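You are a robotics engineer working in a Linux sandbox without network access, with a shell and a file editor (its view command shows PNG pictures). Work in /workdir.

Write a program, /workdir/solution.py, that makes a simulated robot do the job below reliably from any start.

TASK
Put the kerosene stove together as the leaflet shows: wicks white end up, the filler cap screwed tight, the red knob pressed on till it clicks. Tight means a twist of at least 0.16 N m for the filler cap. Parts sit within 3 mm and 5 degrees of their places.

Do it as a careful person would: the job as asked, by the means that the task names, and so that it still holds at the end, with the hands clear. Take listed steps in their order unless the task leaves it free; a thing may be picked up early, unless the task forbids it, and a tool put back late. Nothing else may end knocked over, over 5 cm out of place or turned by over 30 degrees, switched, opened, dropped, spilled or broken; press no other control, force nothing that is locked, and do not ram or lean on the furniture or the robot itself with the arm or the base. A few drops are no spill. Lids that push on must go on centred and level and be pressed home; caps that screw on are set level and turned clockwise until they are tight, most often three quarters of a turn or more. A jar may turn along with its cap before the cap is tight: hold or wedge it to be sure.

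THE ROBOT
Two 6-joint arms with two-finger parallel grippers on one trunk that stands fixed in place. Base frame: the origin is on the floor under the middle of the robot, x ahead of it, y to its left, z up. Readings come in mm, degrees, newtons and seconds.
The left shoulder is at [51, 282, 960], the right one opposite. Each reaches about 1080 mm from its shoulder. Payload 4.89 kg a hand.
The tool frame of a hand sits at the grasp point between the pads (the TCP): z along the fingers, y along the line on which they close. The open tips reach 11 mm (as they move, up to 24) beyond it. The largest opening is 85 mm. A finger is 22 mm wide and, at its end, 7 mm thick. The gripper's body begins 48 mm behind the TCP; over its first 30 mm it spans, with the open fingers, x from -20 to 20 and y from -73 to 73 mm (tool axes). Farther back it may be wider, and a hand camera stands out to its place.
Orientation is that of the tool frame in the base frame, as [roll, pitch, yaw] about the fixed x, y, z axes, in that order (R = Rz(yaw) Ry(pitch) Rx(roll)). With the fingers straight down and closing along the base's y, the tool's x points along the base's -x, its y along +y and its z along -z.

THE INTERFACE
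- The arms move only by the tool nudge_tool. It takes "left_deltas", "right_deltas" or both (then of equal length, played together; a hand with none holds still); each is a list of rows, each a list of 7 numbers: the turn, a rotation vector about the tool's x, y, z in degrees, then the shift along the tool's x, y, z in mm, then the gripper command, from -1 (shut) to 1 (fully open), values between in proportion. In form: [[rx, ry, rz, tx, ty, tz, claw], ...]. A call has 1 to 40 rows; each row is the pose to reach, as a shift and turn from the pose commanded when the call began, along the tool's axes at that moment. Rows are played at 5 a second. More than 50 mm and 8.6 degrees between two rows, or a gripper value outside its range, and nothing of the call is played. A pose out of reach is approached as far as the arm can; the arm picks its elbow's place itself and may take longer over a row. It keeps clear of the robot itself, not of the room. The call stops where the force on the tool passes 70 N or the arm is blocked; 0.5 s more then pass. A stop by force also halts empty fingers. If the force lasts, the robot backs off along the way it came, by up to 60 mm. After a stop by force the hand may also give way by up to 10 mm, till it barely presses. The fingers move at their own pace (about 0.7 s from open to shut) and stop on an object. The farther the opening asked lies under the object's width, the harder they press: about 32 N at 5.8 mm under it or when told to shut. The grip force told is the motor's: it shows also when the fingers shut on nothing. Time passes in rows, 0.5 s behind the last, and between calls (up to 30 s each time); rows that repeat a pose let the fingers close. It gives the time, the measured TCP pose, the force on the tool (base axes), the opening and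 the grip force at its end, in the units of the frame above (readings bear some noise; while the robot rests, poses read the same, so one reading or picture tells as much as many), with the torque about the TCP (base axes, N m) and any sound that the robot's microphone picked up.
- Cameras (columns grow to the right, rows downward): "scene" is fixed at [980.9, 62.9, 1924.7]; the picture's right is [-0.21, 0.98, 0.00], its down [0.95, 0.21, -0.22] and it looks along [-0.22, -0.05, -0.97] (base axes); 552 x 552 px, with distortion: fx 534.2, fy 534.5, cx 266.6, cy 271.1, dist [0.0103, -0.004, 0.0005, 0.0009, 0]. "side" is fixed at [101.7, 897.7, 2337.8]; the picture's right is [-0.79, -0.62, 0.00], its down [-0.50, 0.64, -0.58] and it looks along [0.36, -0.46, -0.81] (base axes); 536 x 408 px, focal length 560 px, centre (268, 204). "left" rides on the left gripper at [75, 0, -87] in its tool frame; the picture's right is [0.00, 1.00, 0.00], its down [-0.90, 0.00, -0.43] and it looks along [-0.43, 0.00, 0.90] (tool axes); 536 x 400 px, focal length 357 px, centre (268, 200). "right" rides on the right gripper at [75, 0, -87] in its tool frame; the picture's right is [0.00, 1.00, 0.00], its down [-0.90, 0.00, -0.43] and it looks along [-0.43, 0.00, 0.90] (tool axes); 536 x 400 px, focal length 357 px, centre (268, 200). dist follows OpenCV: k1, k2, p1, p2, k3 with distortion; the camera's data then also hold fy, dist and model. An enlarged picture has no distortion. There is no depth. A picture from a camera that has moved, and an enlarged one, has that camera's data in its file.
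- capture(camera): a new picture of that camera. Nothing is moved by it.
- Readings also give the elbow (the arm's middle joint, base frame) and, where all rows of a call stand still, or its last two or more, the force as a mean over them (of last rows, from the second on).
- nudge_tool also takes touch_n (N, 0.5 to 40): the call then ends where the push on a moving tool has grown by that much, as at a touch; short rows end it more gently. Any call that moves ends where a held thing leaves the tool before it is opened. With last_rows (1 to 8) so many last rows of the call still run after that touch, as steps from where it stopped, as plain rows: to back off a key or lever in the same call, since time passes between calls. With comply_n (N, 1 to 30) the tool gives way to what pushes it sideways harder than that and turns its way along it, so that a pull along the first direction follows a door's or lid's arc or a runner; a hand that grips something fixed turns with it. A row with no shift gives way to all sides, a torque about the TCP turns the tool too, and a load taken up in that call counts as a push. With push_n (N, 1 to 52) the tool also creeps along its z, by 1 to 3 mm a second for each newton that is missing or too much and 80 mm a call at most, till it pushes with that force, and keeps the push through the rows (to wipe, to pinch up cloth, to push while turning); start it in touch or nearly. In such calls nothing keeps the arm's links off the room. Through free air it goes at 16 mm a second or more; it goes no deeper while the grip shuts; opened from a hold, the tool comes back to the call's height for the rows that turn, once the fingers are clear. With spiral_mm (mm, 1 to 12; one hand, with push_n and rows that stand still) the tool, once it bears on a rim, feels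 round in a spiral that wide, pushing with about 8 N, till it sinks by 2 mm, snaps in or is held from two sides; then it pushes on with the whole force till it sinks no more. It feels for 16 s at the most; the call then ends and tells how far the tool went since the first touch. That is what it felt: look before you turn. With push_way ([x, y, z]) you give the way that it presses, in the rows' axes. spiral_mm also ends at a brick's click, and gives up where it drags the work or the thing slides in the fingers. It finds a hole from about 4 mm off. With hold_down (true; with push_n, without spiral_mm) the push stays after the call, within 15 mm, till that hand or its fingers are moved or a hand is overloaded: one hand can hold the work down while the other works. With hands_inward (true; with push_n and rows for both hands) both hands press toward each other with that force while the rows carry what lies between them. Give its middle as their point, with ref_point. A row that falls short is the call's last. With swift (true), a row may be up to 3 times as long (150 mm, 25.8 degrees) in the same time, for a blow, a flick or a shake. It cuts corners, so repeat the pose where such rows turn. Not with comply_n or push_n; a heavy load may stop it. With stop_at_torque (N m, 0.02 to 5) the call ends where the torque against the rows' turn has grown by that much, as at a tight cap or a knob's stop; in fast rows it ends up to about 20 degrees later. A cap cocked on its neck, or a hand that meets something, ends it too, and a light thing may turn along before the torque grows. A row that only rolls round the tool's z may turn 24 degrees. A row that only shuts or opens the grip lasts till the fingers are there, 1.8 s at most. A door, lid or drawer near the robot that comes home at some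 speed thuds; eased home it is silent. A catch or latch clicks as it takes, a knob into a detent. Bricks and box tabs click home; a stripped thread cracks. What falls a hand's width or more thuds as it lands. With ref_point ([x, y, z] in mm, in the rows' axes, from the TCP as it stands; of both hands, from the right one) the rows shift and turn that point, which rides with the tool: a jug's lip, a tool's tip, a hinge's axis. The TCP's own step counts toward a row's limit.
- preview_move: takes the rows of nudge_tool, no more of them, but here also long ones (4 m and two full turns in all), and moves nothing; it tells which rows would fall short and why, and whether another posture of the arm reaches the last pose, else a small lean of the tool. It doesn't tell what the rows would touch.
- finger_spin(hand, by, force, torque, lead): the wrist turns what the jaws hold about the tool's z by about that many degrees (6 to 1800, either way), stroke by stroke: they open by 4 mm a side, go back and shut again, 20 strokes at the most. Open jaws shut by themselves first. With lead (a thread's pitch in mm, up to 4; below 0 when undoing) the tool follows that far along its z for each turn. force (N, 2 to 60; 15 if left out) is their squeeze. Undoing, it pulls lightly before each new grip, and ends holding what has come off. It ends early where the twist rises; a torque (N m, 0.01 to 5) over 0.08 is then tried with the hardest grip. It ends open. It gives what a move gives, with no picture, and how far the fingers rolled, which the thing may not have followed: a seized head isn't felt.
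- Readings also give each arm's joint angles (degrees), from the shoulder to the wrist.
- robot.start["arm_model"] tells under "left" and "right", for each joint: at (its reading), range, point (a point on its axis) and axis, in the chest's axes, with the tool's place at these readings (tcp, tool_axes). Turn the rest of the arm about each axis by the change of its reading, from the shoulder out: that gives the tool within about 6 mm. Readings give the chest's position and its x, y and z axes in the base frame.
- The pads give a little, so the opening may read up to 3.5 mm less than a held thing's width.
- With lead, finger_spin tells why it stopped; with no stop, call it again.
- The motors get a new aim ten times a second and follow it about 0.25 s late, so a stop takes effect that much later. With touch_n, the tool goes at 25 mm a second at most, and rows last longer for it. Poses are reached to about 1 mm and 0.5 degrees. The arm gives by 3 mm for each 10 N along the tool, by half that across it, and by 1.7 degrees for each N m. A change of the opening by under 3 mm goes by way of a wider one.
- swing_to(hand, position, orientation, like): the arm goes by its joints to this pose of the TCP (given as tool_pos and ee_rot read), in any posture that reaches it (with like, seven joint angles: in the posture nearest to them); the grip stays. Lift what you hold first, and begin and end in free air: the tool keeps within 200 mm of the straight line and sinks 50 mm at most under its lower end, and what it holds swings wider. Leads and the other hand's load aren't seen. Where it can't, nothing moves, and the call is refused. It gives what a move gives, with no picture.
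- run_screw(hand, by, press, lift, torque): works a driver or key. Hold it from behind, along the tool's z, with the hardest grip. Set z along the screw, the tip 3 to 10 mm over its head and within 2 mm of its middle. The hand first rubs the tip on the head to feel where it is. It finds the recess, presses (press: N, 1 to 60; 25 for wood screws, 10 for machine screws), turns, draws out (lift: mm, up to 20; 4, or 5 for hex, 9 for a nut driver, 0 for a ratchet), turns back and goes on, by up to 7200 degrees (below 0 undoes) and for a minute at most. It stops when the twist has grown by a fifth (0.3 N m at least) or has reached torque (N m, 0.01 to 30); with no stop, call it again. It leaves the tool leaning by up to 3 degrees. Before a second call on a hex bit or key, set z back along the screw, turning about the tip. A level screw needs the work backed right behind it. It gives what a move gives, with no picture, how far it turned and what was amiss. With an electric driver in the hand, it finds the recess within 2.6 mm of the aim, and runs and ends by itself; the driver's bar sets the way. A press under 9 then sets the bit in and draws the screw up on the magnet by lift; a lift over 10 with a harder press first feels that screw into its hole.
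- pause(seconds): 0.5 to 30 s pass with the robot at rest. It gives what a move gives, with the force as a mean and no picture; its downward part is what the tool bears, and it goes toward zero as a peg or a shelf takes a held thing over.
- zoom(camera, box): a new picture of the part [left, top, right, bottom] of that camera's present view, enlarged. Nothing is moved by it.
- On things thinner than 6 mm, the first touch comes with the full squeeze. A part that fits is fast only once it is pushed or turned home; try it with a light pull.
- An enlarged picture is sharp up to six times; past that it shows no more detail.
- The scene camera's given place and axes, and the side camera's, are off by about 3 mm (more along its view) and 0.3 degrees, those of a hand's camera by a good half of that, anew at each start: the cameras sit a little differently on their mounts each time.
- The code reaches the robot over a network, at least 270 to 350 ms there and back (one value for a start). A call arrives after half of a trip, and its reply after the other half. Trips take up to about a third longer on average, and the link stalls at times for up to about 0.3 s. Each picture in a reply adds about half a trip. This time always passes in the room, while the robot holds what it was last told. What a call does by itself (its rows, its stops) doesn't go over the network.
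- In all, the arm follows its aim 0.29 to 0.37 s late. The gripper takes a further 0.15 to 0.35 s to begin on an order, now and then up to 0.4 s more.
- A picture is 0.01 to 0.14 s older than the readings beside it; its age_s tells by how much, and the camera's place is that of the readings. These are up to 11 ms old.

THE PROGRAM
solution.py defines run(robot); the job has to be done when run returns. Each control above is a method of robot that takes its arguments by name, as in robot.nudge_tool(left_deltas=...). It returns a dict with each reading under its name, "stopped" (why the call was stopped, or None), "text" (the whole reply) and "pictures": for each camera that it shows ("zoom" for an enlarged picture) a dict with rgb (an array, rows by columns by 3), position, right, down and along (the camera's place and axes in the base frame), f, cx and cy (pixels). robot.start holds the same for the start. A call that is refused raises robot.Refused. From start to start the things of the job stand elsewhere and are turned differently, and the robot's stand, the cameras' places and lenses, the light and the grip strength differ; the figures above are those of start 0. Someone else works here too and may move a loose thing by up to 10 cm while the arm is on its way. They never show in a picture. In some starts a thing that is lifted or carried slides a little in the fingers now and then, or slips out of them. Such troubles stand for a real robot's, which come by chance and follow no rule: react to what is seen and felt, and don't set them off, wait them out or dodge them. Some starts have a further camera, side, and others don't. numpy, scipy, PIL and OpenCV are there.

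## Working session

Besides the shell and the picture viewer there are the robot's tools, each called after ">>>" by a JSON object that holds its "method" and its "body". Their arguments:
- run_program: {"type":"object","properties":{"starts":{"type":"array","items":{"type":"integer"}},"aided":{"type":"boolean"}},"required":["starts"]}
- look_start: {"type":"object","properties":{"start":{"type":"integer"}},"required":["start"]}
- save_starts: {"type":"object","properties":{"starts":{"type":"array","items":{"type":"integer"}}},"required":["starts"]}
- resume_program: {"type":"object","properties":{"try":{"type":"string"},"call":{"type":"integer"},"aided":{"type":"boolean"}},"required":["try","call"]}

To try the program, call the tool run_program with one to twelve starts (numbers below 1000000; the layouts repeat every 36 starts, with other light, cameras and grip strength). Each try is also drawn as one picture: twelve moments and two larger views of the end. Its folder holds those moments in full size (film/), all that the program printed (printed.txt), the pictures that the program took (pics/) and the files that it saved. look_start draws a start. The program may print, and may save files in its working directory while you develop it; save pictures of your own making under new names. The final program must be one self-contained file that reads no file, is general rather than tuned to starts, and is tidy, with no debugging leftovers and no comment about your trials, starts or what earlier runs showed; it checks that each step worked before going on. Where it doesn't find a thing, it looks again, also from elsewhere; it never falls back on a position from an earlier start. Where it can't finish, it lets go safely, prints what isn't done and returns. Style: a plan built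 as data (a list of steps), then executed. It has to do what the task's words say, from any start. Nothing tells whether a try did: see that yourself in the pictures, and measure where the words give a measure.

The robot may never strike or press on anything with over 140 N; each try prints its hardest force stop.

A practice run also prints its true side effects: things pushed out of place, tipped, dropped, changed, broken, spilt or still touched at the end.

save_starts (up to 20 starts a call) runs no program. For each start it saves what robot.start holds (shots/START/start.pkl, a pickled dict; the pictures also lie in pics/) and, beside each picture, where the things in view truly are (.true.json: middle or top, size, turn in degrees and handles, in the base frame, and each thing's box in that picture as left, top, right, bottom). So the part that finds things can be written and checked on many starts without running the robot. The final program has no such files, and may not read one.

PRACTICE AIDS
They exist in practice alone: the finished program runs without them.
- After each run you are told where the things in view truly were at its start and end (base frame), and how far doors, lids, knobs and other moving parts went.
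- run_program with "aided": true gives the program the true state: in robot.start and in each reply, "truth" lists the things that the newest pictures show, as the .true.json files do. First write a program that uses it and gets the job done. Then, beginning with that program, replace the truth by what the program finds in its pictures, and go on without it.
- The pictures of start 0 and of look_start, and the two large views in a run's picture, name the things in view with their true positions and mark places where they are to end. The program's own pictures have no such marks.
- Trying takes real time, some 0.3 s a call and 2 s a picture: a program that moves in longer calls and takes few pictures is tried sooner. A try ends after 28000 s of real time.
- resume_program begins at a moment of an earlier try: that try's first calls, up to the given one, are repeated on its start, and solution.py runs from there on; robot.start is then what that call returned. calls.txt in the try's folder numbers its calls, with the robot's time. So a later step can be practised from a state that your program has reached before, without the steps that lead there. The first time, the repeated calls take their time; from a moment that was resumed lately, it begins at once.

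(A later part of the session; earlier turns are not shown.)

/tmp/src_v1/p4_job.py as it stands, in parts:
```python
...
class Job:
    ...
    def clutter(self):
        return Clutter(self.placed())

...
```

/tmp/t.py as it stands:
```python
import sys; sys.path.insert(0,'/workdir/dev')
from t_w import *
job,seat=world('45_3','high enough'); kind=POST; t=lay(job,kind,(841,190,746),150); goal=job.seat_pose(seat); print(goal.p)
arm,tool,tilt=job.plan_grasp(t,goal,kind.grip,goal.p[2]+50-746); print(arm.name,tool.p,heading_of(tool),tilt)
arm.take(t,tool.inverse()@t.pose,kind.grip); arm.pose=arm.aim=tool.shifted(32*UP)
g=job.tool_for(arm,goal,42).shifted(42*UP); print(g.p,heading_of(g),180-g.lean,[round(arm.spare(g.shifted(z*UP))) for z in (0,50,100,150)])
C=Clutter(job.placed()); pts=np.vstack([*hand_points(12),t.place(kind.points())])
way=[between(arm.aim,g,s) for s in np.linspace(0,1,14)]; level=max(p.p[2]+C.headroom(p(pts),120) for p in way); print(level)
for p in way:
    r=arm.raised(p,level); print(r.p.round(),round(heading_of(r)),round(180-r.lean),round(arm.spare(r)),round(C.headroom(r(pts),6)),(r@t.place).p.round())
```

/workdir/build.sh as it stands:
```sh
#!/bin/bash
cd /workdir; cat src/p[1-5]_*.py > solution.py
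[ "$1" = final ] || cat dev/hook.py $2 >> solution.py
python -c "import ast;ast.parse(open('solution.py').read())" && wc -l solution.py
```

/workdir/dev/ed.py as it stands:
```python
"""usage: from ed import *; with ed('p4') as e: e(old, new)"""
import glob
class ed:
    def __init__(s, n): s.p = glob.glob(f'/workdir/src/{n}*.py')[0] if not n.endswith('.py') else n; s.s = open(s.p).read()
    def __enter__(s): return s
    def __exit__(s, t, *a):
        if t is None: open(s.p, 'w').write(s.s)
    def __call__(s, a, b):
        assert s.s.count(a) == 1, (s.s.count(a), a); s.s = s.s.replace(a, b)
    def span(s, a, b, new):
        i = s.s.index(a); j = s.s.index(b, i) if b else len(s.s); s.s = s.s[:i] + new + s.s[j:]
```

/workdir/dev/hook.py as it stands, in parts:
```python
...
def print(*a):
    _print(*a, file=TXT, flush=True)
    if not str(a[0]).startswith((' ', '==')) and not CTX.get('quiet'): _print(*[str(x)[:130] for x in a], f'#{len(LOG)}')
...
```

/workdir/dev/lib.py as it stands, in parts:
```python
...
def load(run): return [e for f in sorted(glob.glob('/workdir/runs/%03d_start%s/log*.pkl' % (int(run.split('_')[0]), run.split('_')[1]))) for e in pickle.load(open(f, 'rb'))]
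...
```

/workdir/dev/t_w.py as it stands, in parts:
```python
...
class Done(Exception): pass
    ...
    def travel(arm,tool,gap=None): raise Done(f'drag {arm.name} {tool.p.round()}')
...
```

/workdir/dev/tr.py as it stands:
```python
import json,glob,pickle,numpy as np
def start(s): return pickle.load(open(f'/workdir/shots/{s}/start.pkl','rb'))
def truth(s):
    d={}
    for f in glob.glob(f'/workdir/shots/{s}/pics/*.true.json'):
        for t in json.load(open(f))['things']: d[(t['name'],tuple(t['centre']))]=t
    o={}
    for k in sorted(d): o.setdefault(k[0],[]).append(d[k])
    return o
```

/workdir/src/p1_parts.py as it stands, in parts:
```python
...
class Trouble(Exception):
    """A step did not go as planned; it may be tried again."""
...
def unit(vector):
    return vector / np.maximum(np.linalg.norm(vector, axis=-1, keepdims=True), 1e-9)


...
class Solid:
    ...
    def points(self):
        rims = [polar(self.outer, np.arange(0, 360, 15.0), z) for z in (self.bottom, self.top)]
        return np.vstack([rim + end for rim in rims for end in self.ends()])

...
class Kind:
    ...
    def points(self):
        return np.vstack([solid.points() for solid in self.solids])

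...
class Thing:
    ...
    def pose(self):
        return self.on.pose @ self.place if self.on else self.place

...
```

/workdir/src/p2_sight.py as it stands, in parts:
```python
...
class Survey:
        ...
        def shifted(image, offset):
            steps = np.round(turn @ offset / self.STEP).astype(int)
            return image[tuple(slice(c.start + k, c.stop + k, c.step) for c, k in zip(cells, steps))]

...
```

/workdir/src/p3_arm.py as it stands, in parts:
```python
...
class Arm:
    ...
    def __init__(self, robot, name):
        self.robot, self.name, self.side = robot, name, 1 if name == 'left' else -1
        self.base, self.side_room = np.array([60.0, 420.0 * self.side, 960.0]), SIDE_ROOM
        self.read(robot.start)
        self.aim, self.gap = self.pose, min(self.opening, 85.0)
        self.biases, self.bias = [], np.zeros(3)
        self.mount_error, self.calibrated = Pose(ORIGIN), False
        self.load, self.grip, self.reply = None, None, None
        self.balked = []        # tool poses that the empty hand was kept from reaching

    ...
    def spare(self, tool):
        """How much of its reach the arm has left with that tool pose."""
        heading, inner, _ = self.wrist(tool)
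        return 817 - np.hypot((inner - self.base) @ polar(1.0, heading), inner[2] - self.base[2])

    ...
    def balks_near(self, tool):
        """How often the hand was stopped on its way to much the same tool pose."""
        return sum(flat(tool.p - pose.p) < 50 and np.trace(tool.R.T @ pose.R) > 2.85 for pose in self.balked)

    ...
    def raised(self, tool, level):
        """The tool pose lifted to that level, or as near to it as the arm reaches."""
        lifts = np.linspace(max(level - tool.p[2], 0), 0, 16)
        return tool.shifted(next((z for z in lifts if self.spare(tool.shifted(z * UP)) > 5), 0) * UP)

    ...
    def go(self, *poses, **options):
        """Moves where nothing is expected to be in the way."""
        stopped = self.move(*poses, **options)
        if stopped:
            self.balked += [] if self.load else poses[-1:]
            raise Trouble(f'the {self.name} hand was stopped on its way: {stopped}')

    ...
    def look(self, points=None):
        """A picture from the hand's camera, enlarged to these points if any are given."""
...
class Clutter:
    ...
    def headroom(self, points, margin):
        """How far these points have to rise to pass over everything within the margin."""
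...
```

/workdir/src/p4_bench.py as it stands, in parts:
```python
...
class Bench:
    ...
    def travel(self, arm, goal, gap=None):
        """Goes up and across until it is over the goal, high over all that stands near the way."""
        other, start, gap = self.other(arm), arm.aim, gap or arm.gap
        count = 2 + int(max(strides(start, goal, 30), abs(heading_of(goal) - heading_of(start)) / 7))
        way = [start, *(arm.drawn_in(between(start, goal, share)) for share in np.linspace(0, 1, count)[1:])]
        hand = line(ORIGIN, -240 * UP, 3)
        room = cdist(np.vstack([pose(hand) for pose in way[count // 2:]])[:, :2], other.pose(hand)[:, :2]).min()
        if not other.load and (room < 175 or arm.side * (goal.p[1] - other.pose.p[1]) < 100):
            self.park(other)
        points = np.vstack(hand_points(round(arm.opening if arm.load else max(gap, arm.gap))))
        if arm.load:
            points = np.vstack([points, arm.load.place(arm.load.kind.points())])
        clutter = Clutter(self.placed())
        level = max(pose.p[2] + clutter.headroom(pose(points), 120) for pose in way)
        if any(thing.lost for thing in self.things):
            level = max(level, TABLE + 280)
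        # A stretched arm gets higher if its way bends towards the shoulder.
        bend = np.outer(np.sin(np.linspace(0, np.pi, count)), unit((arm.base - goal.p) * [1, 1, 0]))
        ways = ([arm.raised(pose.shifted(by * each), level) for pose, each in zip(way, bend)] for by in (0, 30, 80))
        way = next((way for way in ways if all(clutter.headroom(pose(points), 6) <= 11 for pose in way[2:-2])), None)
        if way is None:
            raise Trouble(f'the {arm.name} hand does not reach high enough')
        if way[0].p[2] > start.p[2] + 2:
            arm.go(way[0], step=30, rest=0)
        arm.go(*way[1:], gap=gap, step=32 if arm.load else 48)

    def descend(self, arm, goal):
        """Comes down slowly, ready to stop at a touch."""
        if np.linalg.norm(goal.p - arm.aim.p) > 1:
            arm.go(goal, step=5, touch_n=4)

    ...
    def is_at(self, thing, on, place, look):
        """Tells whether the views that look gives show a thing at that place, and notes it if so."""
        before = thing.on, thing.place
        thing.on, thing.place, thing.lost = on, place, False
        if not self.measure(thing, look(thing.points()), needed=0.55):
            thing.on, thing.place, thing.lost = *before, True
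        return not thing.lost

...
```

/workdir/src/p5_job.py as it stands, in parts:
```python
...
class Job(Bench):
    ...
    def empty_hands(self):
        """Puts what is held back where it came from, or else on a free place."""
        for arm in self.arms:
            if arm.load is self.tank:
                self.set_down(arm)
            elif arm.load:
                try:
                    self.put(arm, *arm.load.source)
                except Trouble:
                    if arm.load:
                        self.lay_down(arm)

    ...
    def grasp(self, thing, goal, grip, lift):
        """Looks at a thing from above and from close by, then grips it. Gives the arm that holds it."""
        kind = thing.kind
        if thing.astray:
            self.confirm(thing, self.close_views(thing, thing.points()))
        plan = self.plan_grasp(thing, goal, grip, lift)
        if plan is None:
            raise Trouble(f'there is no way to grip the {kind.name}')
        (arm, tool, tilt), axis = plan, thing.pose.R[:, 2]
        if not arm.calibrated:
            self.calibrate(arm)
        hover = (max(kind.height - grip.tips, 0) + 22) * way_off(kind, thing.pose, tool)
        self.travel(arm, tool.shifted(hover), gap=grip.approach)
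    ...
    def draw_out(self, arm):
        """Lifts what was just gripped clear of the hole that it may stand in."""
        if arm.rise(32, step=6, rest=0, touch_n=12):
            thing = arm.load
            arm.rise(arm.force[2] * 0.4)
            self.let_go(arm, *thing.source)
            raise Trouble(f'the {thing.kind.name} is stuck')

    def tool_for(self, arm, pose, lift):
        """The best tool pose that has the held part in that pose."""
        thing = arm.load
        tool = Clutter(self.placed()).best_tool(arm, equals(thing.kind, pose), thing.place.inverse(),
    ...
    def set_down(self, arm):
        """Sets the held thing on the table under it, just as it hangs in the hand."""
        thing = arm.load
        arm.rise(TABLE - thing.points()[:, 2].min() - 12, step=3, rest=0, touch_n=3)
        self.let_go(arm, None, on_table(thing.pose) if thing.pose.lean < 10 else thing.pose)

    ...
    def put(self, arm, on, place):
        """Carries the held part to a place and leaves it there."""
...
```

```bash
cd /workdir && cat > /tmp/e8.py <<'EOF'
import sys; sys.path.insert(0,'/workdir/dev')
from ed import *
with ed('p3') as e:
    e("        self.balked = []        # tool poses that the empty hand was kept from reaching", "        self.balked = []        # tool poses at which the empty hand was stopped, or a grasp came to nothing")
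    e('"""How often the hand was stopped on its way to much the same tool pose."""', '"""How often much the same tool pose has led nowhere."""')
with ed('p4') as e:
    e("""        ways = ([arm.raised(pose.shifted(by * each), level) for pose, each in zip(way, bend)] for by in (0, 30, 80))
""", """        ways = ([arm.raised(pose.shifted(by * each), level) for pose, each in zip(way, bend)]
                for by in (0, 30, 80, 160, 240))
""")
    e("look(thing.points()), needed=0.55):", "look(thing.points()), needed=0.4 if thing is self.tank else 0.55):")
with ed('p5') as e:
    e("""            if arm.load is self.tank:
                self.set_down(arm)
            elif arm.load:
                try:
                    self.put(arm, *arm.load.source)
""", """            thing = arm.load
            if thing is self.tank:
                self.set_down(arm)
            elif thing:
                try:
                    self.put(arm, *thing.source)
                    arm.balked += [arm.pose] * thing.astray
""")
    e("arm.balked += [arm.pose] * thing.astray", "if thing.astray:\n                        arm.balked.append(arm.pose)")
with ed('p3') as e:
    e("            self.balked += [] if self.load else poses[-1:]\n", "            if not self.load:\n                self.balked.append(poses[-1])\n")
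EOF
python /tmp/e8.py; cat >> /tmp/t.py <<'EOF'
def go(*P,**k):
    for r in P: print(' ',r.p.round(),round(arm.spare(r)),round(C.headroom(r(pts),6)))
arm.go=go; arm.opening=12; job.park=lambda a:0; job.travel(arm,g)
EOF
cd dev; python /tmp/t.py | tail -22
```

```text
[ 896.   -8. 1029.] 84 50 7 45 [896. -13. 895.]
[ 905.  -27. 1110.] 94 57 15 -119 [906. -48. 978.]
  [ 790.  220. 1110.] 207 -331
  [ 773.  219. 1110.] 205 -320
  [ 756.  218. 1110.] 198 -309
  [ 741.  216. 1110.] 188 -299
  [ 727.  214. 1110.] 176 -289
  [ 716.  210. 1110.] 161 -280
  [ 708.  204. 1110.] 145 -271
  [ 703.  197. 1110.] 127 -263
  [ 701.  188. 1110.] 109 -255
  [ 703.  177. 1110.] 92 -249
  [ 709.  164. 1110.] 76 -242
  [ 719.  149. 1110.] 60 -237
  [ 733.  132. 1110.] 47 -233
  [ 750.  114. 1110.] 35 -229
  [ 771.   93. 1110.] 26 -226
  [ 794.   71. 1110.] 20 -224
  [ 819.   48. 1110.] 16 -36
  [ 847.   23. 1110.] 15 -36
  [ 876.   -2. 1110.] 16 -37
  [ 905.  -27. 1110.] 15 -119
```

```bash
cd /workdir && cat > /tmp/e9.py <<'EOF'
import sys; sys.path.insert(0,'/workdir/dev')
from ed import *
with ed('p4') as e:
    e.span("        # A stretched arm gets higher", "    def descend", """        # A stretched arm gets higher if its way bends towards the shoulder.
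        bend = np.outer(np.sin(np.linspace(0, np.pi, count)), unit((arm.base - goal.p) * [1, 1, 0]))
        for by in (0, 30, 80, 160, 240):
            path = [arm.raised(pose.shifted(by * inward), level) for pose, inward in zip(way, bend)]
            lack = max((clutter.headroom(pose(points), 6) for pose in path[2:-2]), default=0)
            if lack < 1:
                break
        if lack > 11:
            raise Trouble(f'the {arm.name} hand does not reach high enough')
        if path[0].p[2] > start.p[2] + 2:
            arm.go(path[0], step=30, rest=0)
        arm.go(*path[1:], gap=gap, step=32 if arm.load else 48)

""")
EOF
python /tmp/e9.py; awk 'length>118{print FILENAME": "FNR}' src/*; cd dev; (timeout 560 python dry.py "range(0,10)" > /tmp/dry_a2.txt 2>&1 & timeout 560 python dry.py "range(10,20)" > /tmp/dry_b2.txt 2>&1; wait); diff <(cat /tmp/dry_a1.txt /tmp/dry_b1.txt | sed 's/ | rows.*//') <(cat /tmp/dry_a2.txt /tmp/dry_b2.txt | sed 's/ | rows.*//') | cut -c1-330; cd ..; ./build.sh dev
```

```text
2162 solution.py
```

>>> {"method": "run_program", "body": {"starts": [237,238,239,240,241,252,253,254,255,256,257,258]}}

```text
start 237: the program ran to its end; ended at 1084 s after 467 calls; force stops 0; side effects: none; picture: runs/046_start237/film.png
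truly, at the start (base frame, mm): stove tank middle [864.0, 44.0, 794.0], turned -100.0 degrees; wick middle [690.0, -225.0, 766.0], turned -99.0 degrees; wick middle [685.0, -260.0, 766.0], turned -99.0 degrees; wick middle [679.0, -296.0, 766.0], turned -99.0 degrees; wick middle [673.0, -331.0, 766.0], turned -99.0 degrees; wick middle [728.0, -231.0, 766.0], turned -99.0 degrees; wick middle [722.0, -266.0, 766.0], turned -99.0 degrees; wick middle [716.0, -302.0, 766.0], turned -99.0 degrees; wick middle [711.0, -337.0, 766.0], turned -99.0 degrees; inner chimney middle [899.0, -478.0, 777.0], turned 71.0 degrees; outer chimney middle [1075.0, -448.0, 787.0], turned -124.0 degrees; heat shield middle [879.0, -262.0, 795.0], turned -122.0 degrees; flame spreader middle [646.0, -113.0, 753.0], turned -71.0 degrees; stove post middle [670.0, 427.0, 818.0], turned -94.0 degrees; stove post middle [667.0, 381.0, 818.0], turned -94.0 degrees; stove post middle [663.0, 335.0, 818.0], turned -94.0 degrees
truly, at the end (base frame, mm): stove tank middle [816.0, -32.0, 794.0], turned -99.0 degrees; wick middle [778.0, -41.0, 846.0], turned -122.0 degrees; wick middle [796.0, -65.0, 846.0], turned -170.0 degrees; wick middle [854.0, -22.0, 846.0], turned -89.0 degrees; wick middle [837.0, 2.0, 846.0], turned -159.0 degrees; inner chimney middle [816.0, -32.0, 877.0], turned 101.0 degrees; outer chimney middle [817.0, -31.0, 872.0], turned -123.0 degrees; heat shield middle [817.0, -32.0, 870.0], turned -121.0 degrees; flame spreader middle [816.0, -32.0, 920.0], turned -74.0 degrees; stove post middle [756.0, 51.0, 888.0], turned -128.0 degrees; stove post middle [899.0, 29.0, 888.0], turned -124.0 degrees; stove post middle [876.0, -114.0, 888.0], turned -131.0 degrees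; stove post middle [734.0, -92.0, 888.0], turned -119.0 degrees; pan support middle [816.0, -31.0, 961.0], turned 171.0 degrees; wick knob middle [717.0, -16.0, 831.0], turned -86.0 degrees; post block middle [665.0, 358.0, 755.0], turned -94.0 degrees
The stove is put together. #163
END 640s real #163

start 238: the program ran to its end; ended at 1008 s after 438 calls; force stops 0; side effects: none; picture: runs/046_start238/film.png
truly, at the start (base frame, mm): stove tank middle [832.0, 98.0, 794.0], turned -91.0 degrees; wick middle [699.0, -124.0, 766.0], turned -105.0 degrees; wick middle [690.0, -159.0, 766.0], turned -105.0 degrees; wick middle [681.0, -194.0, 766.0], turned -105.0 degrees; wick middle [671.0, -229.0, 766.0], turned -105.0 degrees; wick middle [736.0, -134.0, 766.0], turned -105.0 degrees; wick middle [727.0, -169.0, 766.0], turned -105.0 degrees; wick middle [717.0, -204.0, 766.0], turned -105.0 degrees; wick middle [708.0, -239.0, 766.0], turned -105.0 degrees; inner chimney middle [932.0, -425.0, 777.0], turned -12.0 degrees; outer chimney middle [1058.0, -342.0, 787.0], turned 119.0 degrees; heat shield middle [873.0, -147.0, 795.0], turned -105.0 degrees; flame spreader middle [753.0, -354.0, 753.0], turned -161.0 degrees; stove post middle [667.0, 495.0, 818.0], turned -92.0 degrees; stove post middle [665.0, 449.0, 818.0], turned -92.0 degrees; stove post middle [664.0, 403.0, 818.0], turned -92.0 degrees
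truly, at the end (base frame, mm): stove tank middle [777.0, 67.0, 794.0], turned -89.0 degrees; wick middle [741.0, 52.0, 846.0], turned -119.0 degrees; wick middle [762.0, 31.0, 846.0], turned -149.0 degrees; wick middle [812.0, 82.0, 846.0], turned -79.0 degrees; wick middle [791.0, 103.0, 846.0], turned -68.0 degrees; inner chimney middle [777.0, 67.0, 877.0], turned 19.0 degrees; outer chimney middle [777.0, 67.0, 872.0], turned 149.0 degrees; heat shield middle [777.0, 66.0, 870.0], turned -85.0 degrees; flame spreader middle [776.0, 68.0, 920.0], turned -130.0 degrees; stove post middle [704.0, 138.0, 888.0], turned -119.0 degrees; stove post middle [848.0, 140.0, 888.0], turned -119.0 degrees; stove post middle [851.0, -4.0, 888.0], turned -119.0 degrees; stove post middle [706.0, -7.0, 888.0], turned -120.0 degrees; pan support middle [777.0, 67.0, 961.0], turned 91.0 degrees; filler cap middle [776.0, 167.0, 826.0], turned -46.0 degrees; wick knob middle [676.0, 65.0, 831.0], turned -166.0 degrees
The stove is put together. #160
END 593s real #160

start 239: the program ran to its end; ended at 1119 s after 485 calls; force stops 0; side effects: none; picture: runs/046_start239/film.png
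truly, at the start (base frame, mm): stove tank middle [885.0, 71.0, 794.0], turned -3.0 degrees; wick middle [748.0, -194.0, 766.0], turned -71.0 degrees; wick middle [759.0, -228.0, 766.0], turned -71.0 degrees; wick middle [771.0, -262.0, 766.0], turned -71.0 degrees; wick middle [772.0, -148.0, 766.0], turned -71.0 degrees; wick middle [784.0, -182.0, 766.0], turned -71.0 degrees; wick middle [795.0, -216.0, 766.0], turned -71.0 degrees; wick middle [807.0, -250.0, 766.0], turned -71.0 degrees; inner chimney middle [903.0, -494.0, 777.0], turned -164.0 degrees; outer chimney middle [1031.0, -382.0, 787.0], turned 41.0 degrees; heat shield middle [926.0, -181.0, 795.0], turned -93.0 degrees; flame spreader middle [899.0, -355.0, 753.0], turned -101.0 degrees; stove post middle [753.0, 512.0, 818.0], turned -90.0 degrees; stove post middle [753.0, 466.0, 818.0], turned -90.0 degrees; stove post middle [753.0, 420.0, 818.0], turned -90.0 degrees; stove post middle [753.0, 374.0, 818.0], turned -90.0 degrees
truly, at the end (base frame, mm): stove tank middle [799.0, 37.0, 794.0], turned -1.0 degrees; wick middle [834.0, 21.0, 846.0], turned -30.0 degrees; wick middle [814.0, 73.0, 846.0], turned -60.0 degrees; wick middle [835.0, 51.0, 846.0], turned 9.0 degrees; wick middle [763.0, 22.0, 846.0], turned 16.0 degrees; wick middle [783.0, 1.0, 846.0], turned -81.0 degrees; inner chimney middle [798.0, 38.0, 877.0], turned -134.0 degrees; outer chimney middle [798.0, 37.0, 872.0], turned 69.0 degrees; heat shield middle [798.0, 36.0, 870.0], turned -75.0 degrees; flame spreader middle [798.0, 38.0, 920.0], turned -82.0 degrees; stove post middle [725.0, -34.0, 888.0], turned -130.0 degrees; stove post middle [728.0, 111.0, 888.0], turned -111.0 degrees; stove post middle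 [872.0, 108.0, 888.0], turned -111.0 degrees; stove post middle [869.0, -36.0, 888.0], turned -122.0 degrees; pan support middle [799.0, 37.0, 961.0], turned 179.0 degrees; filler cap middle [698.0, 39.0, 826.0], turned -35.0 degrees
bring the tank within reach: the tank is not where it was expected #19
press the red knob on: the flame spreader seems to have been moved #38
The stove is put together. #187
END 676s real #187

start 240: the program ran to its end; ended at 1157 s after 507 calls; force stops 0; side effects: none; picture: runs/046_start240/film.png
truly, at the start (base frame, mm): stove tank middle [859.0, -102.0, 794.0], turned -88.0 degrees; wick middle [659.0, -277.0, 766.0], turned -89.0 degrees; wick middle [660.0, -313.0, 766.0], turned -89.0 degrees; wick middle [661.0, -349.0, 766.0], turned -89.0 degrees; wick middle [662.0, -385.0, 766.0], turned -89.0 degrees; wick middle [697.0, -276.0, 766.0], turned -89.0 degrees; wick middle [698.0, -312.0, 766.0], turned -89.0 degrees; wick middle [699.0, -348.0, 766.0], turned -89.0 degrees; wick middle [700.0, -384.0, 766.0], turned -89.0 degrees; inner chimney middle [714.0, -507.0, 777.0], turned 86.0 degrees; outer chimney middle [863.0, -581.0, 787.0], turned -167.0 degrees; heat shield middle [988.0, -384.0, 795.0], turned -98.0 degrees; flame spreader middle [807.0, -396.0, 753.0], turned -18.0 degrees; stove post middle [662.0, 297.0, 818.0], turned -87.0 degrees; stove post middle [665.0, 251.0, 818.0], turned -87.0 degrees; stove post middle [667.0, 205.0, 818.0], turned -87.0 degrees
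truly, at the end (base frame, mm): stove tank middle [780.0, -112.0, 794.0], turned -90.0 degrees; wick middle [743.0, -127.0, 846.0], turned -79.0 degrees; wick middle [765.0, -148.0, 846.0], turned -110.0 degrees; wick middle [795.0, -148.0, 846.0], turned -29.0 degrees; wick middle [816.0, -126.0, 846.0], turned -57.0 degrees; wick middle [816.0, -97.0, 846.0], turned -30.0 degrees; wick middle [794.0, -75.0, 846.0], turned -99.0 degrees; wick middle [765.0, -76.0, 846.0], turned -19.0 degrees; wick middle [744.0, -97.0, 846.0], turned -16.0 degrees; inner chimney middle [781.0, -112.0, 877.0], turned 115.0 degrees; outer chimney middle [780.0, -111.0, 872.0], turned -57.0 degrees; heat shield middle [779.0, -111.0, 870.0], turned -57.0 degrees; flame spreader middle [782.0, -111.0, 920.0], turned 2.0 degrees; stove post middle [707.0, -40.0, 888.0], turned -120.0 degrees; stove post middle [851.0, -39.0, 888.0], turned -95.0 degrees; stove post middle [853.0, -183.0, 888.0], turned -109.0 degrees
put wick 2 in: the wick is not where it was expected #47
found wick on wick block [ 660 -313  765] lean 1 to 112  #59
put wick 2 in: the wick is not where it was expected #61
found wick on wick block [ 660 -313  765] lean 0 to -176  #73
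The stove is put together. #187
END 703s real #187

start 241: the program ran to its end; ended at 1107 s after 487 calls; force stops 0; side effects: none; picture: runs/046_start241/film.png
truly, at the start (base frame, mm): stove tank middle [843.0, 29.0, 794.0], turned -85.0 degrees; wick middle [696.0, -186.0, 766.0], turned -84.0 degrees; wick middle [700.0, -222.0, 766.0], turned -84.0 degrees; wick middle [704.0, -257.0, 766.0], turned -84.0 degrees; wick middle [707.0, -293.0, 766.0], turned -84.0 degrees; wick middle [734.0, -182.0, 766.0], turned -84.0 degrees; wick middle [738.0, -218.0, 766.0], turned -84.0 degrees; wick middle [741.0, -254.0, 766.0], turned -84.0 degrees; wick middle [745.0, -289.0, 766.0], turned -84.0 degrees; inner chimney middle [710.0, -438.0, 777.0], turned 122.0 degrees; outer chimney middle [930.0, -415.0, 787.0], turned -108.0 degrees; heat shield middle [1095.0, -232.0, 795.0], turned -102.0 degrees; flame spreader middle [944.0, -198.0, 753.0], turned 133.0 degrees; stove post middle [674.0, 415.0, 818.0], turned -92.0 degrees; stove post middle [672.0, 369.0, 818.0], turned -92.0 degrees; stove post middle [671.0, 323.0, 818.0], turned -92.0 degrees
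truly, at the end (base frame, mm): stove tank middle [814.0, 8.0, 794.0], turned -85.0 degrees; wick middle [779.0, -10.0, 846.0], turned -115.0 degrees; wick middle [802.0, -29.0, 846.0], turned -104.0 degrees; wick middle [832.0, -26.0, 846.0], turned -24.0 degrees; wick middle [847.0, 27.0, 846.0], turned -14.0 degrees; wick middle [850.0, -3.0, 846.0], turned -65.0 degrees; wick middle [825.0, 46.0, 846.0], turned -64.0 degrees; wick middle [795.0, 43.0, 846.0], turned -15.0 degrees; wick middle [776.0, 20.0, 846.0], turned -15.0 degrees; inner chimney middle [813.0, 8.0, 877.0], turned 157.0 degrees; outer chimney middle [813.0, 7.0, 872.0], turned -79.0 degrees; heat shield middle [814.0, 8.0, 870.0], turned -57.0 degrees; flame spreader middle [813.0, 8.0, 920.0], turned 149.0 degrees; stove post middle [735.0, 74.0, 888.0], turned -115.0 degrees; stove post middle [879.0, 87.0, 888.0], turned -115.0 degrees; stove post middle [892.0, -57.0, 888.0], turned -125.0 degrees
set the outer chimney on: the outer chimney is not where it was expected #111
put on None [929.1 -280.5 740.0 lean 0.0 yaw 0.0] #128
The stove is put together. #170
END 667s real #170

start 252: the program ran to its end; ended at 961 s after 382 calls; force stops 0; side effects: none; picture: runs/046_start252/film.png
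truly, at the start (base frame, mm): stove tank middle [841.0, 45.0, 794.0], turned -93.0 degrees; wick middle [658.0, -181.0, 766.0], turned -93.0 degrees; wick middle [657.0, -217.0, 766.0], turned -93.0 degrees; wick middle [655.0, -253.0, 766.0], turned -93.0 degrees; wick middle [653.0, -288.0, 766.0], turned -93.0 degrees; wick middle [696.0, -182.0, 766.0], turned -93.0 degrees; wick middle [695.0, -218.0, 766.0], turned -93.0 degrees; wick middle [693.0, -254.0, 766.0], turned -93.0 degrees; wick middle [691.0, -290.0, 766.0], turned -93.0 degrees; inner chimney middle [788.0, -356.0, 777.0], turned 46.0 degrees; outer chimney middle [955.0, -352.0, 787.0], turned -153.0 degrees; heat shield middle [948.0, -183.0, 795.0], turned -88.0 degrees; flame spreader middle [784.0, -260.0, 753.0], turned -93.0 degrees; stove post middle [674.0, 434.0, 818.0], turned -93.0 degrees; stove post middle [672.0, 388.0, 818.0], turned -93.0 degrees; stove post middle [670.0, 342.0, 818.0], turned -93.0 degrees
truly, at the end (base frame, mm): stove tank middle [810.0, 14.0, 794.0], turned -92.0 degrees; wick middle [773.0, 1.0, 846.0], turned -123.0 degrees; wick middle [648.0, -284.0, 771.0], turned -108.0 degrees; wick middle [696.0, -182.0, 766.0], turned -93.0 degrees; wick middle [695.0, -218.0, 766.0], turned -93.0 degrees; wick middle [693.0, -254.0, 766.0], turned -93.0 degrees; wick middle [691.0, -290.0, 766.0], turned -93.0 degrees; inner chimney middle [788.0, -356.0, 777.0], turned 46.0 degrees; outer chimney middle [955.0, -352.0, 787.0], turned -153.0 degrees; heat shield middle [948.0, -183.0, 795.0], turned -88.0 degrees; flame spreader middle [784.0, -260.0, 753.0], turned -93.0 degrees; stove post middle [674.0, 434.0, 818.0], turned -93.0 degrees; stove post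 middle [672.0, 388.0, 818.0], turned -93.0 degrees; stove post middle [670.0, 342.0, 818.0], turned -93.0 degrees; stove post middle [668.0, 296.0, 818.0], turned -93.0 degrees; pan support middle [873.0, 346.0, 751.0], turned -90.0 degrees
put wick 4 in: the wick slipped out of the fingers #61
put wick 4 in: the wick is not found #198
Not done: put wick 4 in; put wick 5 in; put wick 6 in; put wick 7 in; put wick 8 in; set the inner chimney on; set the flame sprea #198
END 849s real #198

start 253: the program ran to its end; ended at 1123 s after 490 calls; force stops 0; side effects: none; picture: runs/046_start253/film.png
truly, at the start (base frame, mm): stove tank middle [900.0, -50.0, 794.0], turned -90.0 degrees; wick middle [784.0, -250.0, 766.0], turned -92.0 degrees; wick middle [783.0, -286.0, 766.0], turned -92.0 degrees; wick middle [782.0, -322.0, 766.0], turned -92.0 degrees; wick middle [780.0, -358.0, 766.0], turned -92.0 degrees; wick middle [822.0, -251.0, 766.0], turned -92.0 degrees; wick middle [821.0, -287.0, 766.0], turned -92.0 degrees; wick middle [820.0, -323.0, 766.0], turned -92.0 degrees; wick middle [818.0, -359.0, 766.0], turned -92.0 degrees; inner chimney middle [962.0, -462.0, 777.0], turned 164.0 degrees; outer chimney middle [1075.0, -463.0, 787.0], turned -171.0 degrees; heat shield middle [958.0, -278.0, 795.0], turned 3.0 degrees; flame spreader middle [751.0, -566.0, 753.0], turned 49.0 degrees; stove post middle [726.0, 308.0, 818.0], turned -93.0 degrees; stove post middle [724.0, 262.0, 818.0], turned -93.0 degrees; stove post middle [722.0, 216.0, 818.0], turned -93.0 degrees
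truly, at the end (base frame, mm): stove tank middle [810.0, -16.0, 794.0], turned -72.0 degrees; wick middle [780.0, -42.0, 846.0], turned -123.0 degrees; wick middle [807.0, -55.0, 846.0], turned -133.0 degrees; wick middle [836.0, -45.0, 846.0], turned -21.0 degrees; wick middle [849.0, -19.0, 846.0], turned -53.0 degrees; wick middle [840.0, 9.0, 846.0], turned -12.0 degrees; wick middle [813.0, 23.0, 846.0], turned -82.0 degrees; wick middle [784.0, 14.0, 846.0], turned -72.0 degrees; wick middle [772.0, -13.0, 846.0], turned -11.0 degrees; inner chimney middle [811.0, -16.0, 877.0], turned -168.0 degrees; outer chimney middle [811.0, -17.0, 872.0], turned -134.0 degrees; heat shield middle [810.0, -15.0, 870.0], turned 2.0 degrees; flame spreader middle [811.0, -16.0, 920.0], turned 97.0 degrees; stove post middle [719.0, 30.0, 888.0], turned -112.0 degrees; stove post middle [856.0, 75.0, 888.0], turned -102.0 degrees; stove post middle [901.0, -62.0, 888.0], turned -112.0 degrees
lay the pan support on: the pan support is not where it was expected #160
The stove is put together. #171
END 673s real #171

start 254: the program ran to its end; ended at 1268 s after 442 calls; force stops 0; side effects: none; picture: runs/046_start254/film.png
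truly, at the start (base frame, mm): stove tank middle [871.0, -9.0, 794.0], turned -88.0 degrees; wick middle [742.0, -190.0, 766.0], turned -93.0 degrees; wick middle [740.0, -226.0, 766.0], turned -93.0 degrees; wick middle [739.0, -262.0, 766.0], turned -93.0 degrees; wick middle [737.0, -298.0, 766.0], turned -93.0 degrees; wick middle [780.0, -192.0, 766.0], turned -93.0 degrees; wick middle [778.0, -228.0, 766.0], turned -93.0 degrees; wick middle [776.0, -264.0, 766.0], turned -93.0 degrees; wick middle [775.0, -300.0, 766.0], turned -93.0 degrees; inner chimney middle [869.0, -467.0, 777.0], turned 122.0 degrees; outer chimney middle [1066.0, -461.0, 787.0], turned -163.0 degrees; heat shield middle [978.0, -251.0, 795.0], turned -85.0 degrees; flame spreader middle [850.0, -265.0, 753.0], turned -89.0 degrees; stove post middle [723.0, 396.0, 818.0], turned -90.0 degrees; stove post middle [723.0, 350.0, 818.0], turned -90.0 degrees; stove post middle [722.0, 304.0, 818.0], turned -90.0 degrees
truly, at the end (base frame, mm): stove tank middle [826.0, -9.0, 794.0], turned -88.0 degrees; inner chimney middle [859.0, -174.0, 768.0], turned 179.0 degrees; outer chimney middle [1066.0, -461.0, 787.0], turned -163.0 degrees; heat shield middle [978.0, -251.0, 795.0], turned -85.0 degrees; flame spreader middle [850.0, -265.0, 753.0], turned -89.0 degrees; stove post middle [723.0, 396.0, 818.0], turned -90.0 degrees; stove post middle [723.0, 350.0, 818.0], turned -90.0 degrees; stove post middle [722.0, 304.0, 818.0], turned -90.0 degrees; stove post middle [722.0, 258.0, 818.0], turned -90.0 degrees; pan support middle [974.0, 290.0, 751.0], turned 6.0 degrees; filler cap middle [823.0, 91.0, 826.0], turned 35.0 degrees; wick knob middle [726.0, -13.0, 831.0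], turned -74.0 degrees; post block middle [722.0, 327.0, 755.0], turned -90.0 degrees
set the inner chimney on: the inner chimney slipped out of the fingers #96
found inner chimney on None [ 858 -173  768] lean 89 to -91  #143
set the inner chimney on: there is no way to grip the inner chimney #143
set the inner chimney on: there is no way to grip the inner chimney #151
set the inner chimney on: there is no way to grip the inner chimney #159
set the inner chimney on: there is no way to grip the inner chimney #167
set the inner chimney on: there is no way to grip the inner chimney #175
set the inner chimney on: there is no way to grip the inner chimney #183
set the inner chimney on: there is no way to grip the inner chimney #191
set the inner chimney on: there is no way to grip the inner chimney #199
set the inner chimney on: there is no way to grip the inner chimney #207
set the inner chimney on: there is no way to grip the inner chimney #215
set the inner chimney on: there is no way to grip the inner chimney #223
Not done: set the inner chimney on; set the flame spreader on; set the outer chimney on; set the heat shield on; put post 1 in; pu #223
END 1602s real #223

start 255: the program ran to its end; ended at 1617 s after 693 calls; force stops 0; side effects: none; picture: runs/046_start255/film.png
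truly, at the start (base frame, mm): stove tank middle [865.0, -25.0, 794.0], turned 113.0 degrees; wick middle [688.0, -288.0, 766.0], turned -92.0 degrees; wick middle [686.0, -324.0, 766.0], turned -92.0 degrees; wick middle [685.0, -360.0, 766.0], turned -92.0 degrees; wick middle [684.0, -396.0, 766.0], turned -92.0 degrees; wick middle [726.0, -289.0, 766.0], turned -92.0 degrees; wick middle [724.0, -325.0, 766.0], turned -92.0 degrees; wick middle [723.0, -361.0, 766.0], turned -92.0 degrees; wick middle [722.0, -397.0, 766.0], turned -92.0 degrees; inner chimney middle [816.0, -592.0, 777.0], turned 171.0 degrees; outer chimney middle [937.0, -519.0, 787.0], turned 56.0 degrees; heat shield middle [962.0, -333.0, 795.0], turned -18.0 degrees; flame spreader middle [807.0, -312.0, 753.0], turned -85.0 degrees; stove post middle [699.0, 358.0, 818.0], turned -98.0 degrees; stove post middle [692.0, 313.0, 818.0], turned -98.0 degrees; stove post middle [686.0, 267.0, 818.0], turned -98.0 degrees
truly, at the end (base frame, mm): stove tank middle [812.0, -10.0, 794.0], turned 114.0 degrees; wick middle [838.0, 19.0, 846.0], turned -26.0 degrees; wick middle [811.0, 30.0, 846.0], turned -34.0 degrees; wick middle [783.0, 18.0, 846.0], turned -15.0 degrees; wick middle [850.0, -9.0, 846.0], turned 92.0 degrees; wick middle [773.0, -11.0, 846.0], turned -56.0 degrees; wick middle [785.0, -38.0, 846.0], turned -126.0 degrees; wick middle [813.0, -48.0, 846.0], turned -22.0 degrees; wick middle [840.0, -36.0, 846.0], turned -38.0 degrees; inner chimney middle [811.0, -9.0, 877.0], turned 173.0 degrees; outer chimney middle [811.0, -9.0, 872.0], turned 90.0 degrees; heat shield middle [812.0, -10.0, 870.0], turned 6.0 degrees; flame spreader middle [811.0, -8.0, 920.0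], turned -62.0 degrees; stove post middle [907.0, -47.0, 888.0], turned -126.0 degrees; stove post middle [775.0, -105.0, 888.0], turned -126.0 degrees; stove post middle [716.0, 27.0, 888.0], turned -126.0 degrees
press the red knob on: the red knob slipped out of the fingers #26
put wick 4 in: the wick slipped out of the fingers #74
found wick on None [ 700 -408  761] lean 92 to -38  #98
put wick 6 in: the wick slipped out of the fingers #113
found wick on wick block [ 724 -361  765] lean 0 to -154  #125
set the inner chimney on: the inner chimney slipped out of the fingers #151
found inner chimney on None [ 859 -393  768] lean 89 to 126  #177
set the inner chimney on: the inner chimney slipped out of the fingers #182
found inner chimney on None [ 814 -109  847] lean 82 to 82  #208
lay the pan support on: the pan support slipped out of the fingers #274
lay the pan support on: the pan support slipped out of the fingers #280
The stove is put together. #291
END 1061s real #291

start 256: the program ran to its end; ended at 973 s after 430 calls; force stops 0; side effects: none; picture: runs/046_start256/film.png
truly, at the start (base frame, mm): stove tank middle [840.0, 18.0, 794.0], turned -62.0 degrees; wick middle [665.0, -204.0, 766.0], turned -84.0 degrees; wick middle [668.0, -240.0, 766.0], turned -84.0 degrees; wick middle [672.0, -276.0, 766.0], turned -84.0 degrees; wick middle [676.0, -312.0, 766.0], turned -84.0 degrees; wick middle [702.0, -200.0, 766.0], turned -84.0 degrees; wick middle [706.0, -236.0, 766.0], turned -84.0 degrees; wick middle [710.0, -272.0, 766.0], turned -84.0 degrees; wick middle [714.0, -308.0, 766.0], turned -84.0 degrees; inner chimney middle [739.0, -402.0, 777.0], turned -102.0 degrees; outer chimney middle [982.0, -447.0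, 787.0], turned -111.0 degrees; heat shield middle [964.0, -269.0, 795.0], turned -78.0 degrees; flame spreader middle [803.0, -308.0, 753.0], turned -109.0 degrees; stove post middle [672.0, 372.0, 818.0], turned -95.0 degrees; stove post middle [668.0, 327.0, 818.0], turned -95.0 degrees; stove post middle [664.0, 281.0, 818.0], turned -95.0 degrees
truly, at the end (base frame, mm): stove tank middle [840.0, 18.0, 794.0], turned -62.0 degrees; wick middle [815.0, -12.0, 846.0], turned -39.0 degrees; wick middle [844.0, -21.0, 846.0], turned -42.0 degrees; wick middle [865.0, 48.0, 846.0], turned -91.0 degrees; wick middle [879.0, 21.0, 846.0], turned -2.0 degrees; wick middle [836.0, 57.0, 846.0], turned -32.0 degrees; wick middle [810.0, 43.0, 846.0], turned -32.0 degrees; inner chimney middle [840.0, 17.0, 877.0], turned -75.0 degrees; outer chimney middle [841.0, 17.0, 872.0], turned -72.0 degrees; heat shield middle [841.0, 18.0, 870.0], turned -60.0 degrees; flame spreader middle [841.0, 16.0, 920.0], turned -92.0 degrees; stove post middle [743.0, 48.0, 888.0], turned -122.0 degrees; stove post middle [870.0, 115.0, 888.0], turned -112.0 degrees; stove post middle [938.0, -13.0, 888.0], turned -122.0 degrees; stove post middle [810.0, -80.0, 888.0], turned -112.0 degrees; pan support middle [840.0, 17.0, 961.0], turned -62.0 degrees
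The stove is put together. #157
END 591s real #157

start 257: the program ran to its end; ended at 1052 s after 472 calls; force stops 0; side effects: none; picture: runs/046_start257/film.png
truly, at the start (base frame, mm): stove tank middle [806.0, 94.0, 794.0], turned -92.0 degrees; wick middle [651.0, -131.0, 766.0], turned -89.0 degrees; wick middle [651.0, -167.0, 766.0], turned -89.0 degrees; wick middle [652.0, -203.0, 766.0], turned -89.0 degrees; wick middle [653.0, -239.0, 766.0], turned -89.0 degrees; wick middle [689.0, -130.0, 766.0], turned -89.0 degrees; wick middle [689.0, -166.0, 766.0], turned -89.0 degrees; wick middle [690.0, -202.0, 766.0], turned -89.0 degrees; wick middle [691.0, -238.0, 766.0], turned -89.0 degrees; inner chimney middle [893.0, -408.0, 777.0], turned -177.0 degrees; outer chimney middle [1061.0, -283.0, 787.0], turned 3.0 degrees; heat shield middle [858.0, -144.0, 795.0], turned -74.0 degrees; flame spreader middle [872.0, -296.0, 753.0], turned -19.0 degrees; stove post middle [696.0, 475.0, 818.0], turned -88.0 degrees; stove post middle [697.0, 429.0, 818.0], turned -88.0 degrees; stove post middle [698.0, 383.0, 818.0], turned -88.0 degrees
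truly, at the end (base frame, mm): stove tank middle [768.0, 79.0, 794.0], turned -91.0 degrees; wick middle [732.0, 64.0, 846.0], turned -112.0 degrees; wick middle [753.0, 42.0, 846.0], turned -61.0 degrees; wick middle [804.0, 92.0, 846.0], turned -100.0 degrees; wick middle [784.0, 114.0, 846.0], turned -58.0 degrees; inner chimney middle [768.0, 79.0, 877.0], turned -138.0 degrees; outer chimney middle [768.0, 78.0, 872.0], turned 30.0 degrees; heat shield middle [768.0, 79.0, 870.0], turned -44.0 degrees; flame spreader middle [768.0, 78.0, 920.0], turned 14.0 degrees; stove post middle [698.0, 152.0, 888.0], turned -121.0 degrees; stove post middle [842.0, 149.0, 888.0], turned -112.0 degrees; stove post middle [839.0, 5.0, 888.0], turned -122.0 degrees; stove post middle [695.0, 8.0, 888.0], turned -111.0 degrees; pan support middle [768.0, 78.0, 961.0], turned -1.0 degrees; filler cap middle [770.0, 179.0, 826.0], turned 103.0 degrees; wick knob middle [667.0, 81.0, 831.0], turned 137.0 degrees
The stove is put together. #168
END 639s real #168

start 258: the program ran to its end; ended at 994 s after 451 calls; force stops 0; side effects: none; picture: runs/046_start258/film.png
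truly, at the start (base frame, mm): stove tank middle [908.0, 39.0, 794.0], turned -91.0 degrees; wick middle [702.0, -187.0, 766.0], turned -85.0 degrees; wick middle [705.0, -223.0, 766.0], turned -85.0 degrees; wick middle [708.0, -259.0, 766.0], turned -85.0 degrees; wick middle [711.0, -295.0, 766.0], turned -85.0 degrees; wick middle [740.0, -184.0, 766.0], turned -85.0 degrees; wick middle [743.0, -220.0, 766.0], turned -85.0 degrees; wick middle [746.0, -256.0, 766.0], turned -85.0 degrees; wick middle [749.0, -292.0, 766.0], turned -85.0 degrees; inner chimney middle [883.0, -417.0, 777.0], turned 173.0 degrees; outer chimney middle [1028.0, -386.0, 787.0], turned 176.0 degrees; heat shield middle [960.0, -182.0, 795.0], turned -90.0 degrees; flame spreader middle [834.0, -199.0, 753.0], turned -104.0 degrees; stove post middle [746.0, 468.0, 818.0], turned -103.0 degrees; stove post middle [736.0, 423.0, 818.0], turned -103.0 degrees; stove post middle [726.0, 378.0, 818.0], turned -103.0 degrees
truly, at the end (base frame, mm): stove tank middle [816.0, 1.0, 794.0], turned -90.0 degrees; wick middle [780.0, -14.0, 846.0], turned -121.0 degrees; wick middle [801.0, -36.0, 846.0], turned -99.0 degrees; wick middle [852.0, 15.0, 846.0], turned -17.0 degrees; wick middle [852.0, -14.0, 846.0], turned -29.0 degrees; wick middle [830.0, 36.0, 846.0], turned -59.0 degrees; wick middle [801.0, 36.0, 846.0], turned -19.0 degrees; inner chimney middle [816.0, 1.0, 877.0], turned -157.0 degrees; outer chimney middle [817.0, 0.0, 872.0], turned -155.0 degrees; heat shield middle [816.0, 1.0, 870.0], turned -60.0 degrees; flame spreader middle [816.0, 2.0, 920.0], turned -89.0 degrees; stove post middle [744.0, 73.0, 888.0], turned -140.0 degrees; stove post middle [888.0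, 73.0, 888.0], turned -119.0 degrees; stove post middle [888.0, -72.0, 888.0], turned -139.0 degrees; stove post middle [744.0, -72.0, 888.0], turned -139.0 degrees; pan support middle [816.0, 1.0, 961.0], turned -90.0 degrees
The stove is put together. #162
END 602s real #162
```

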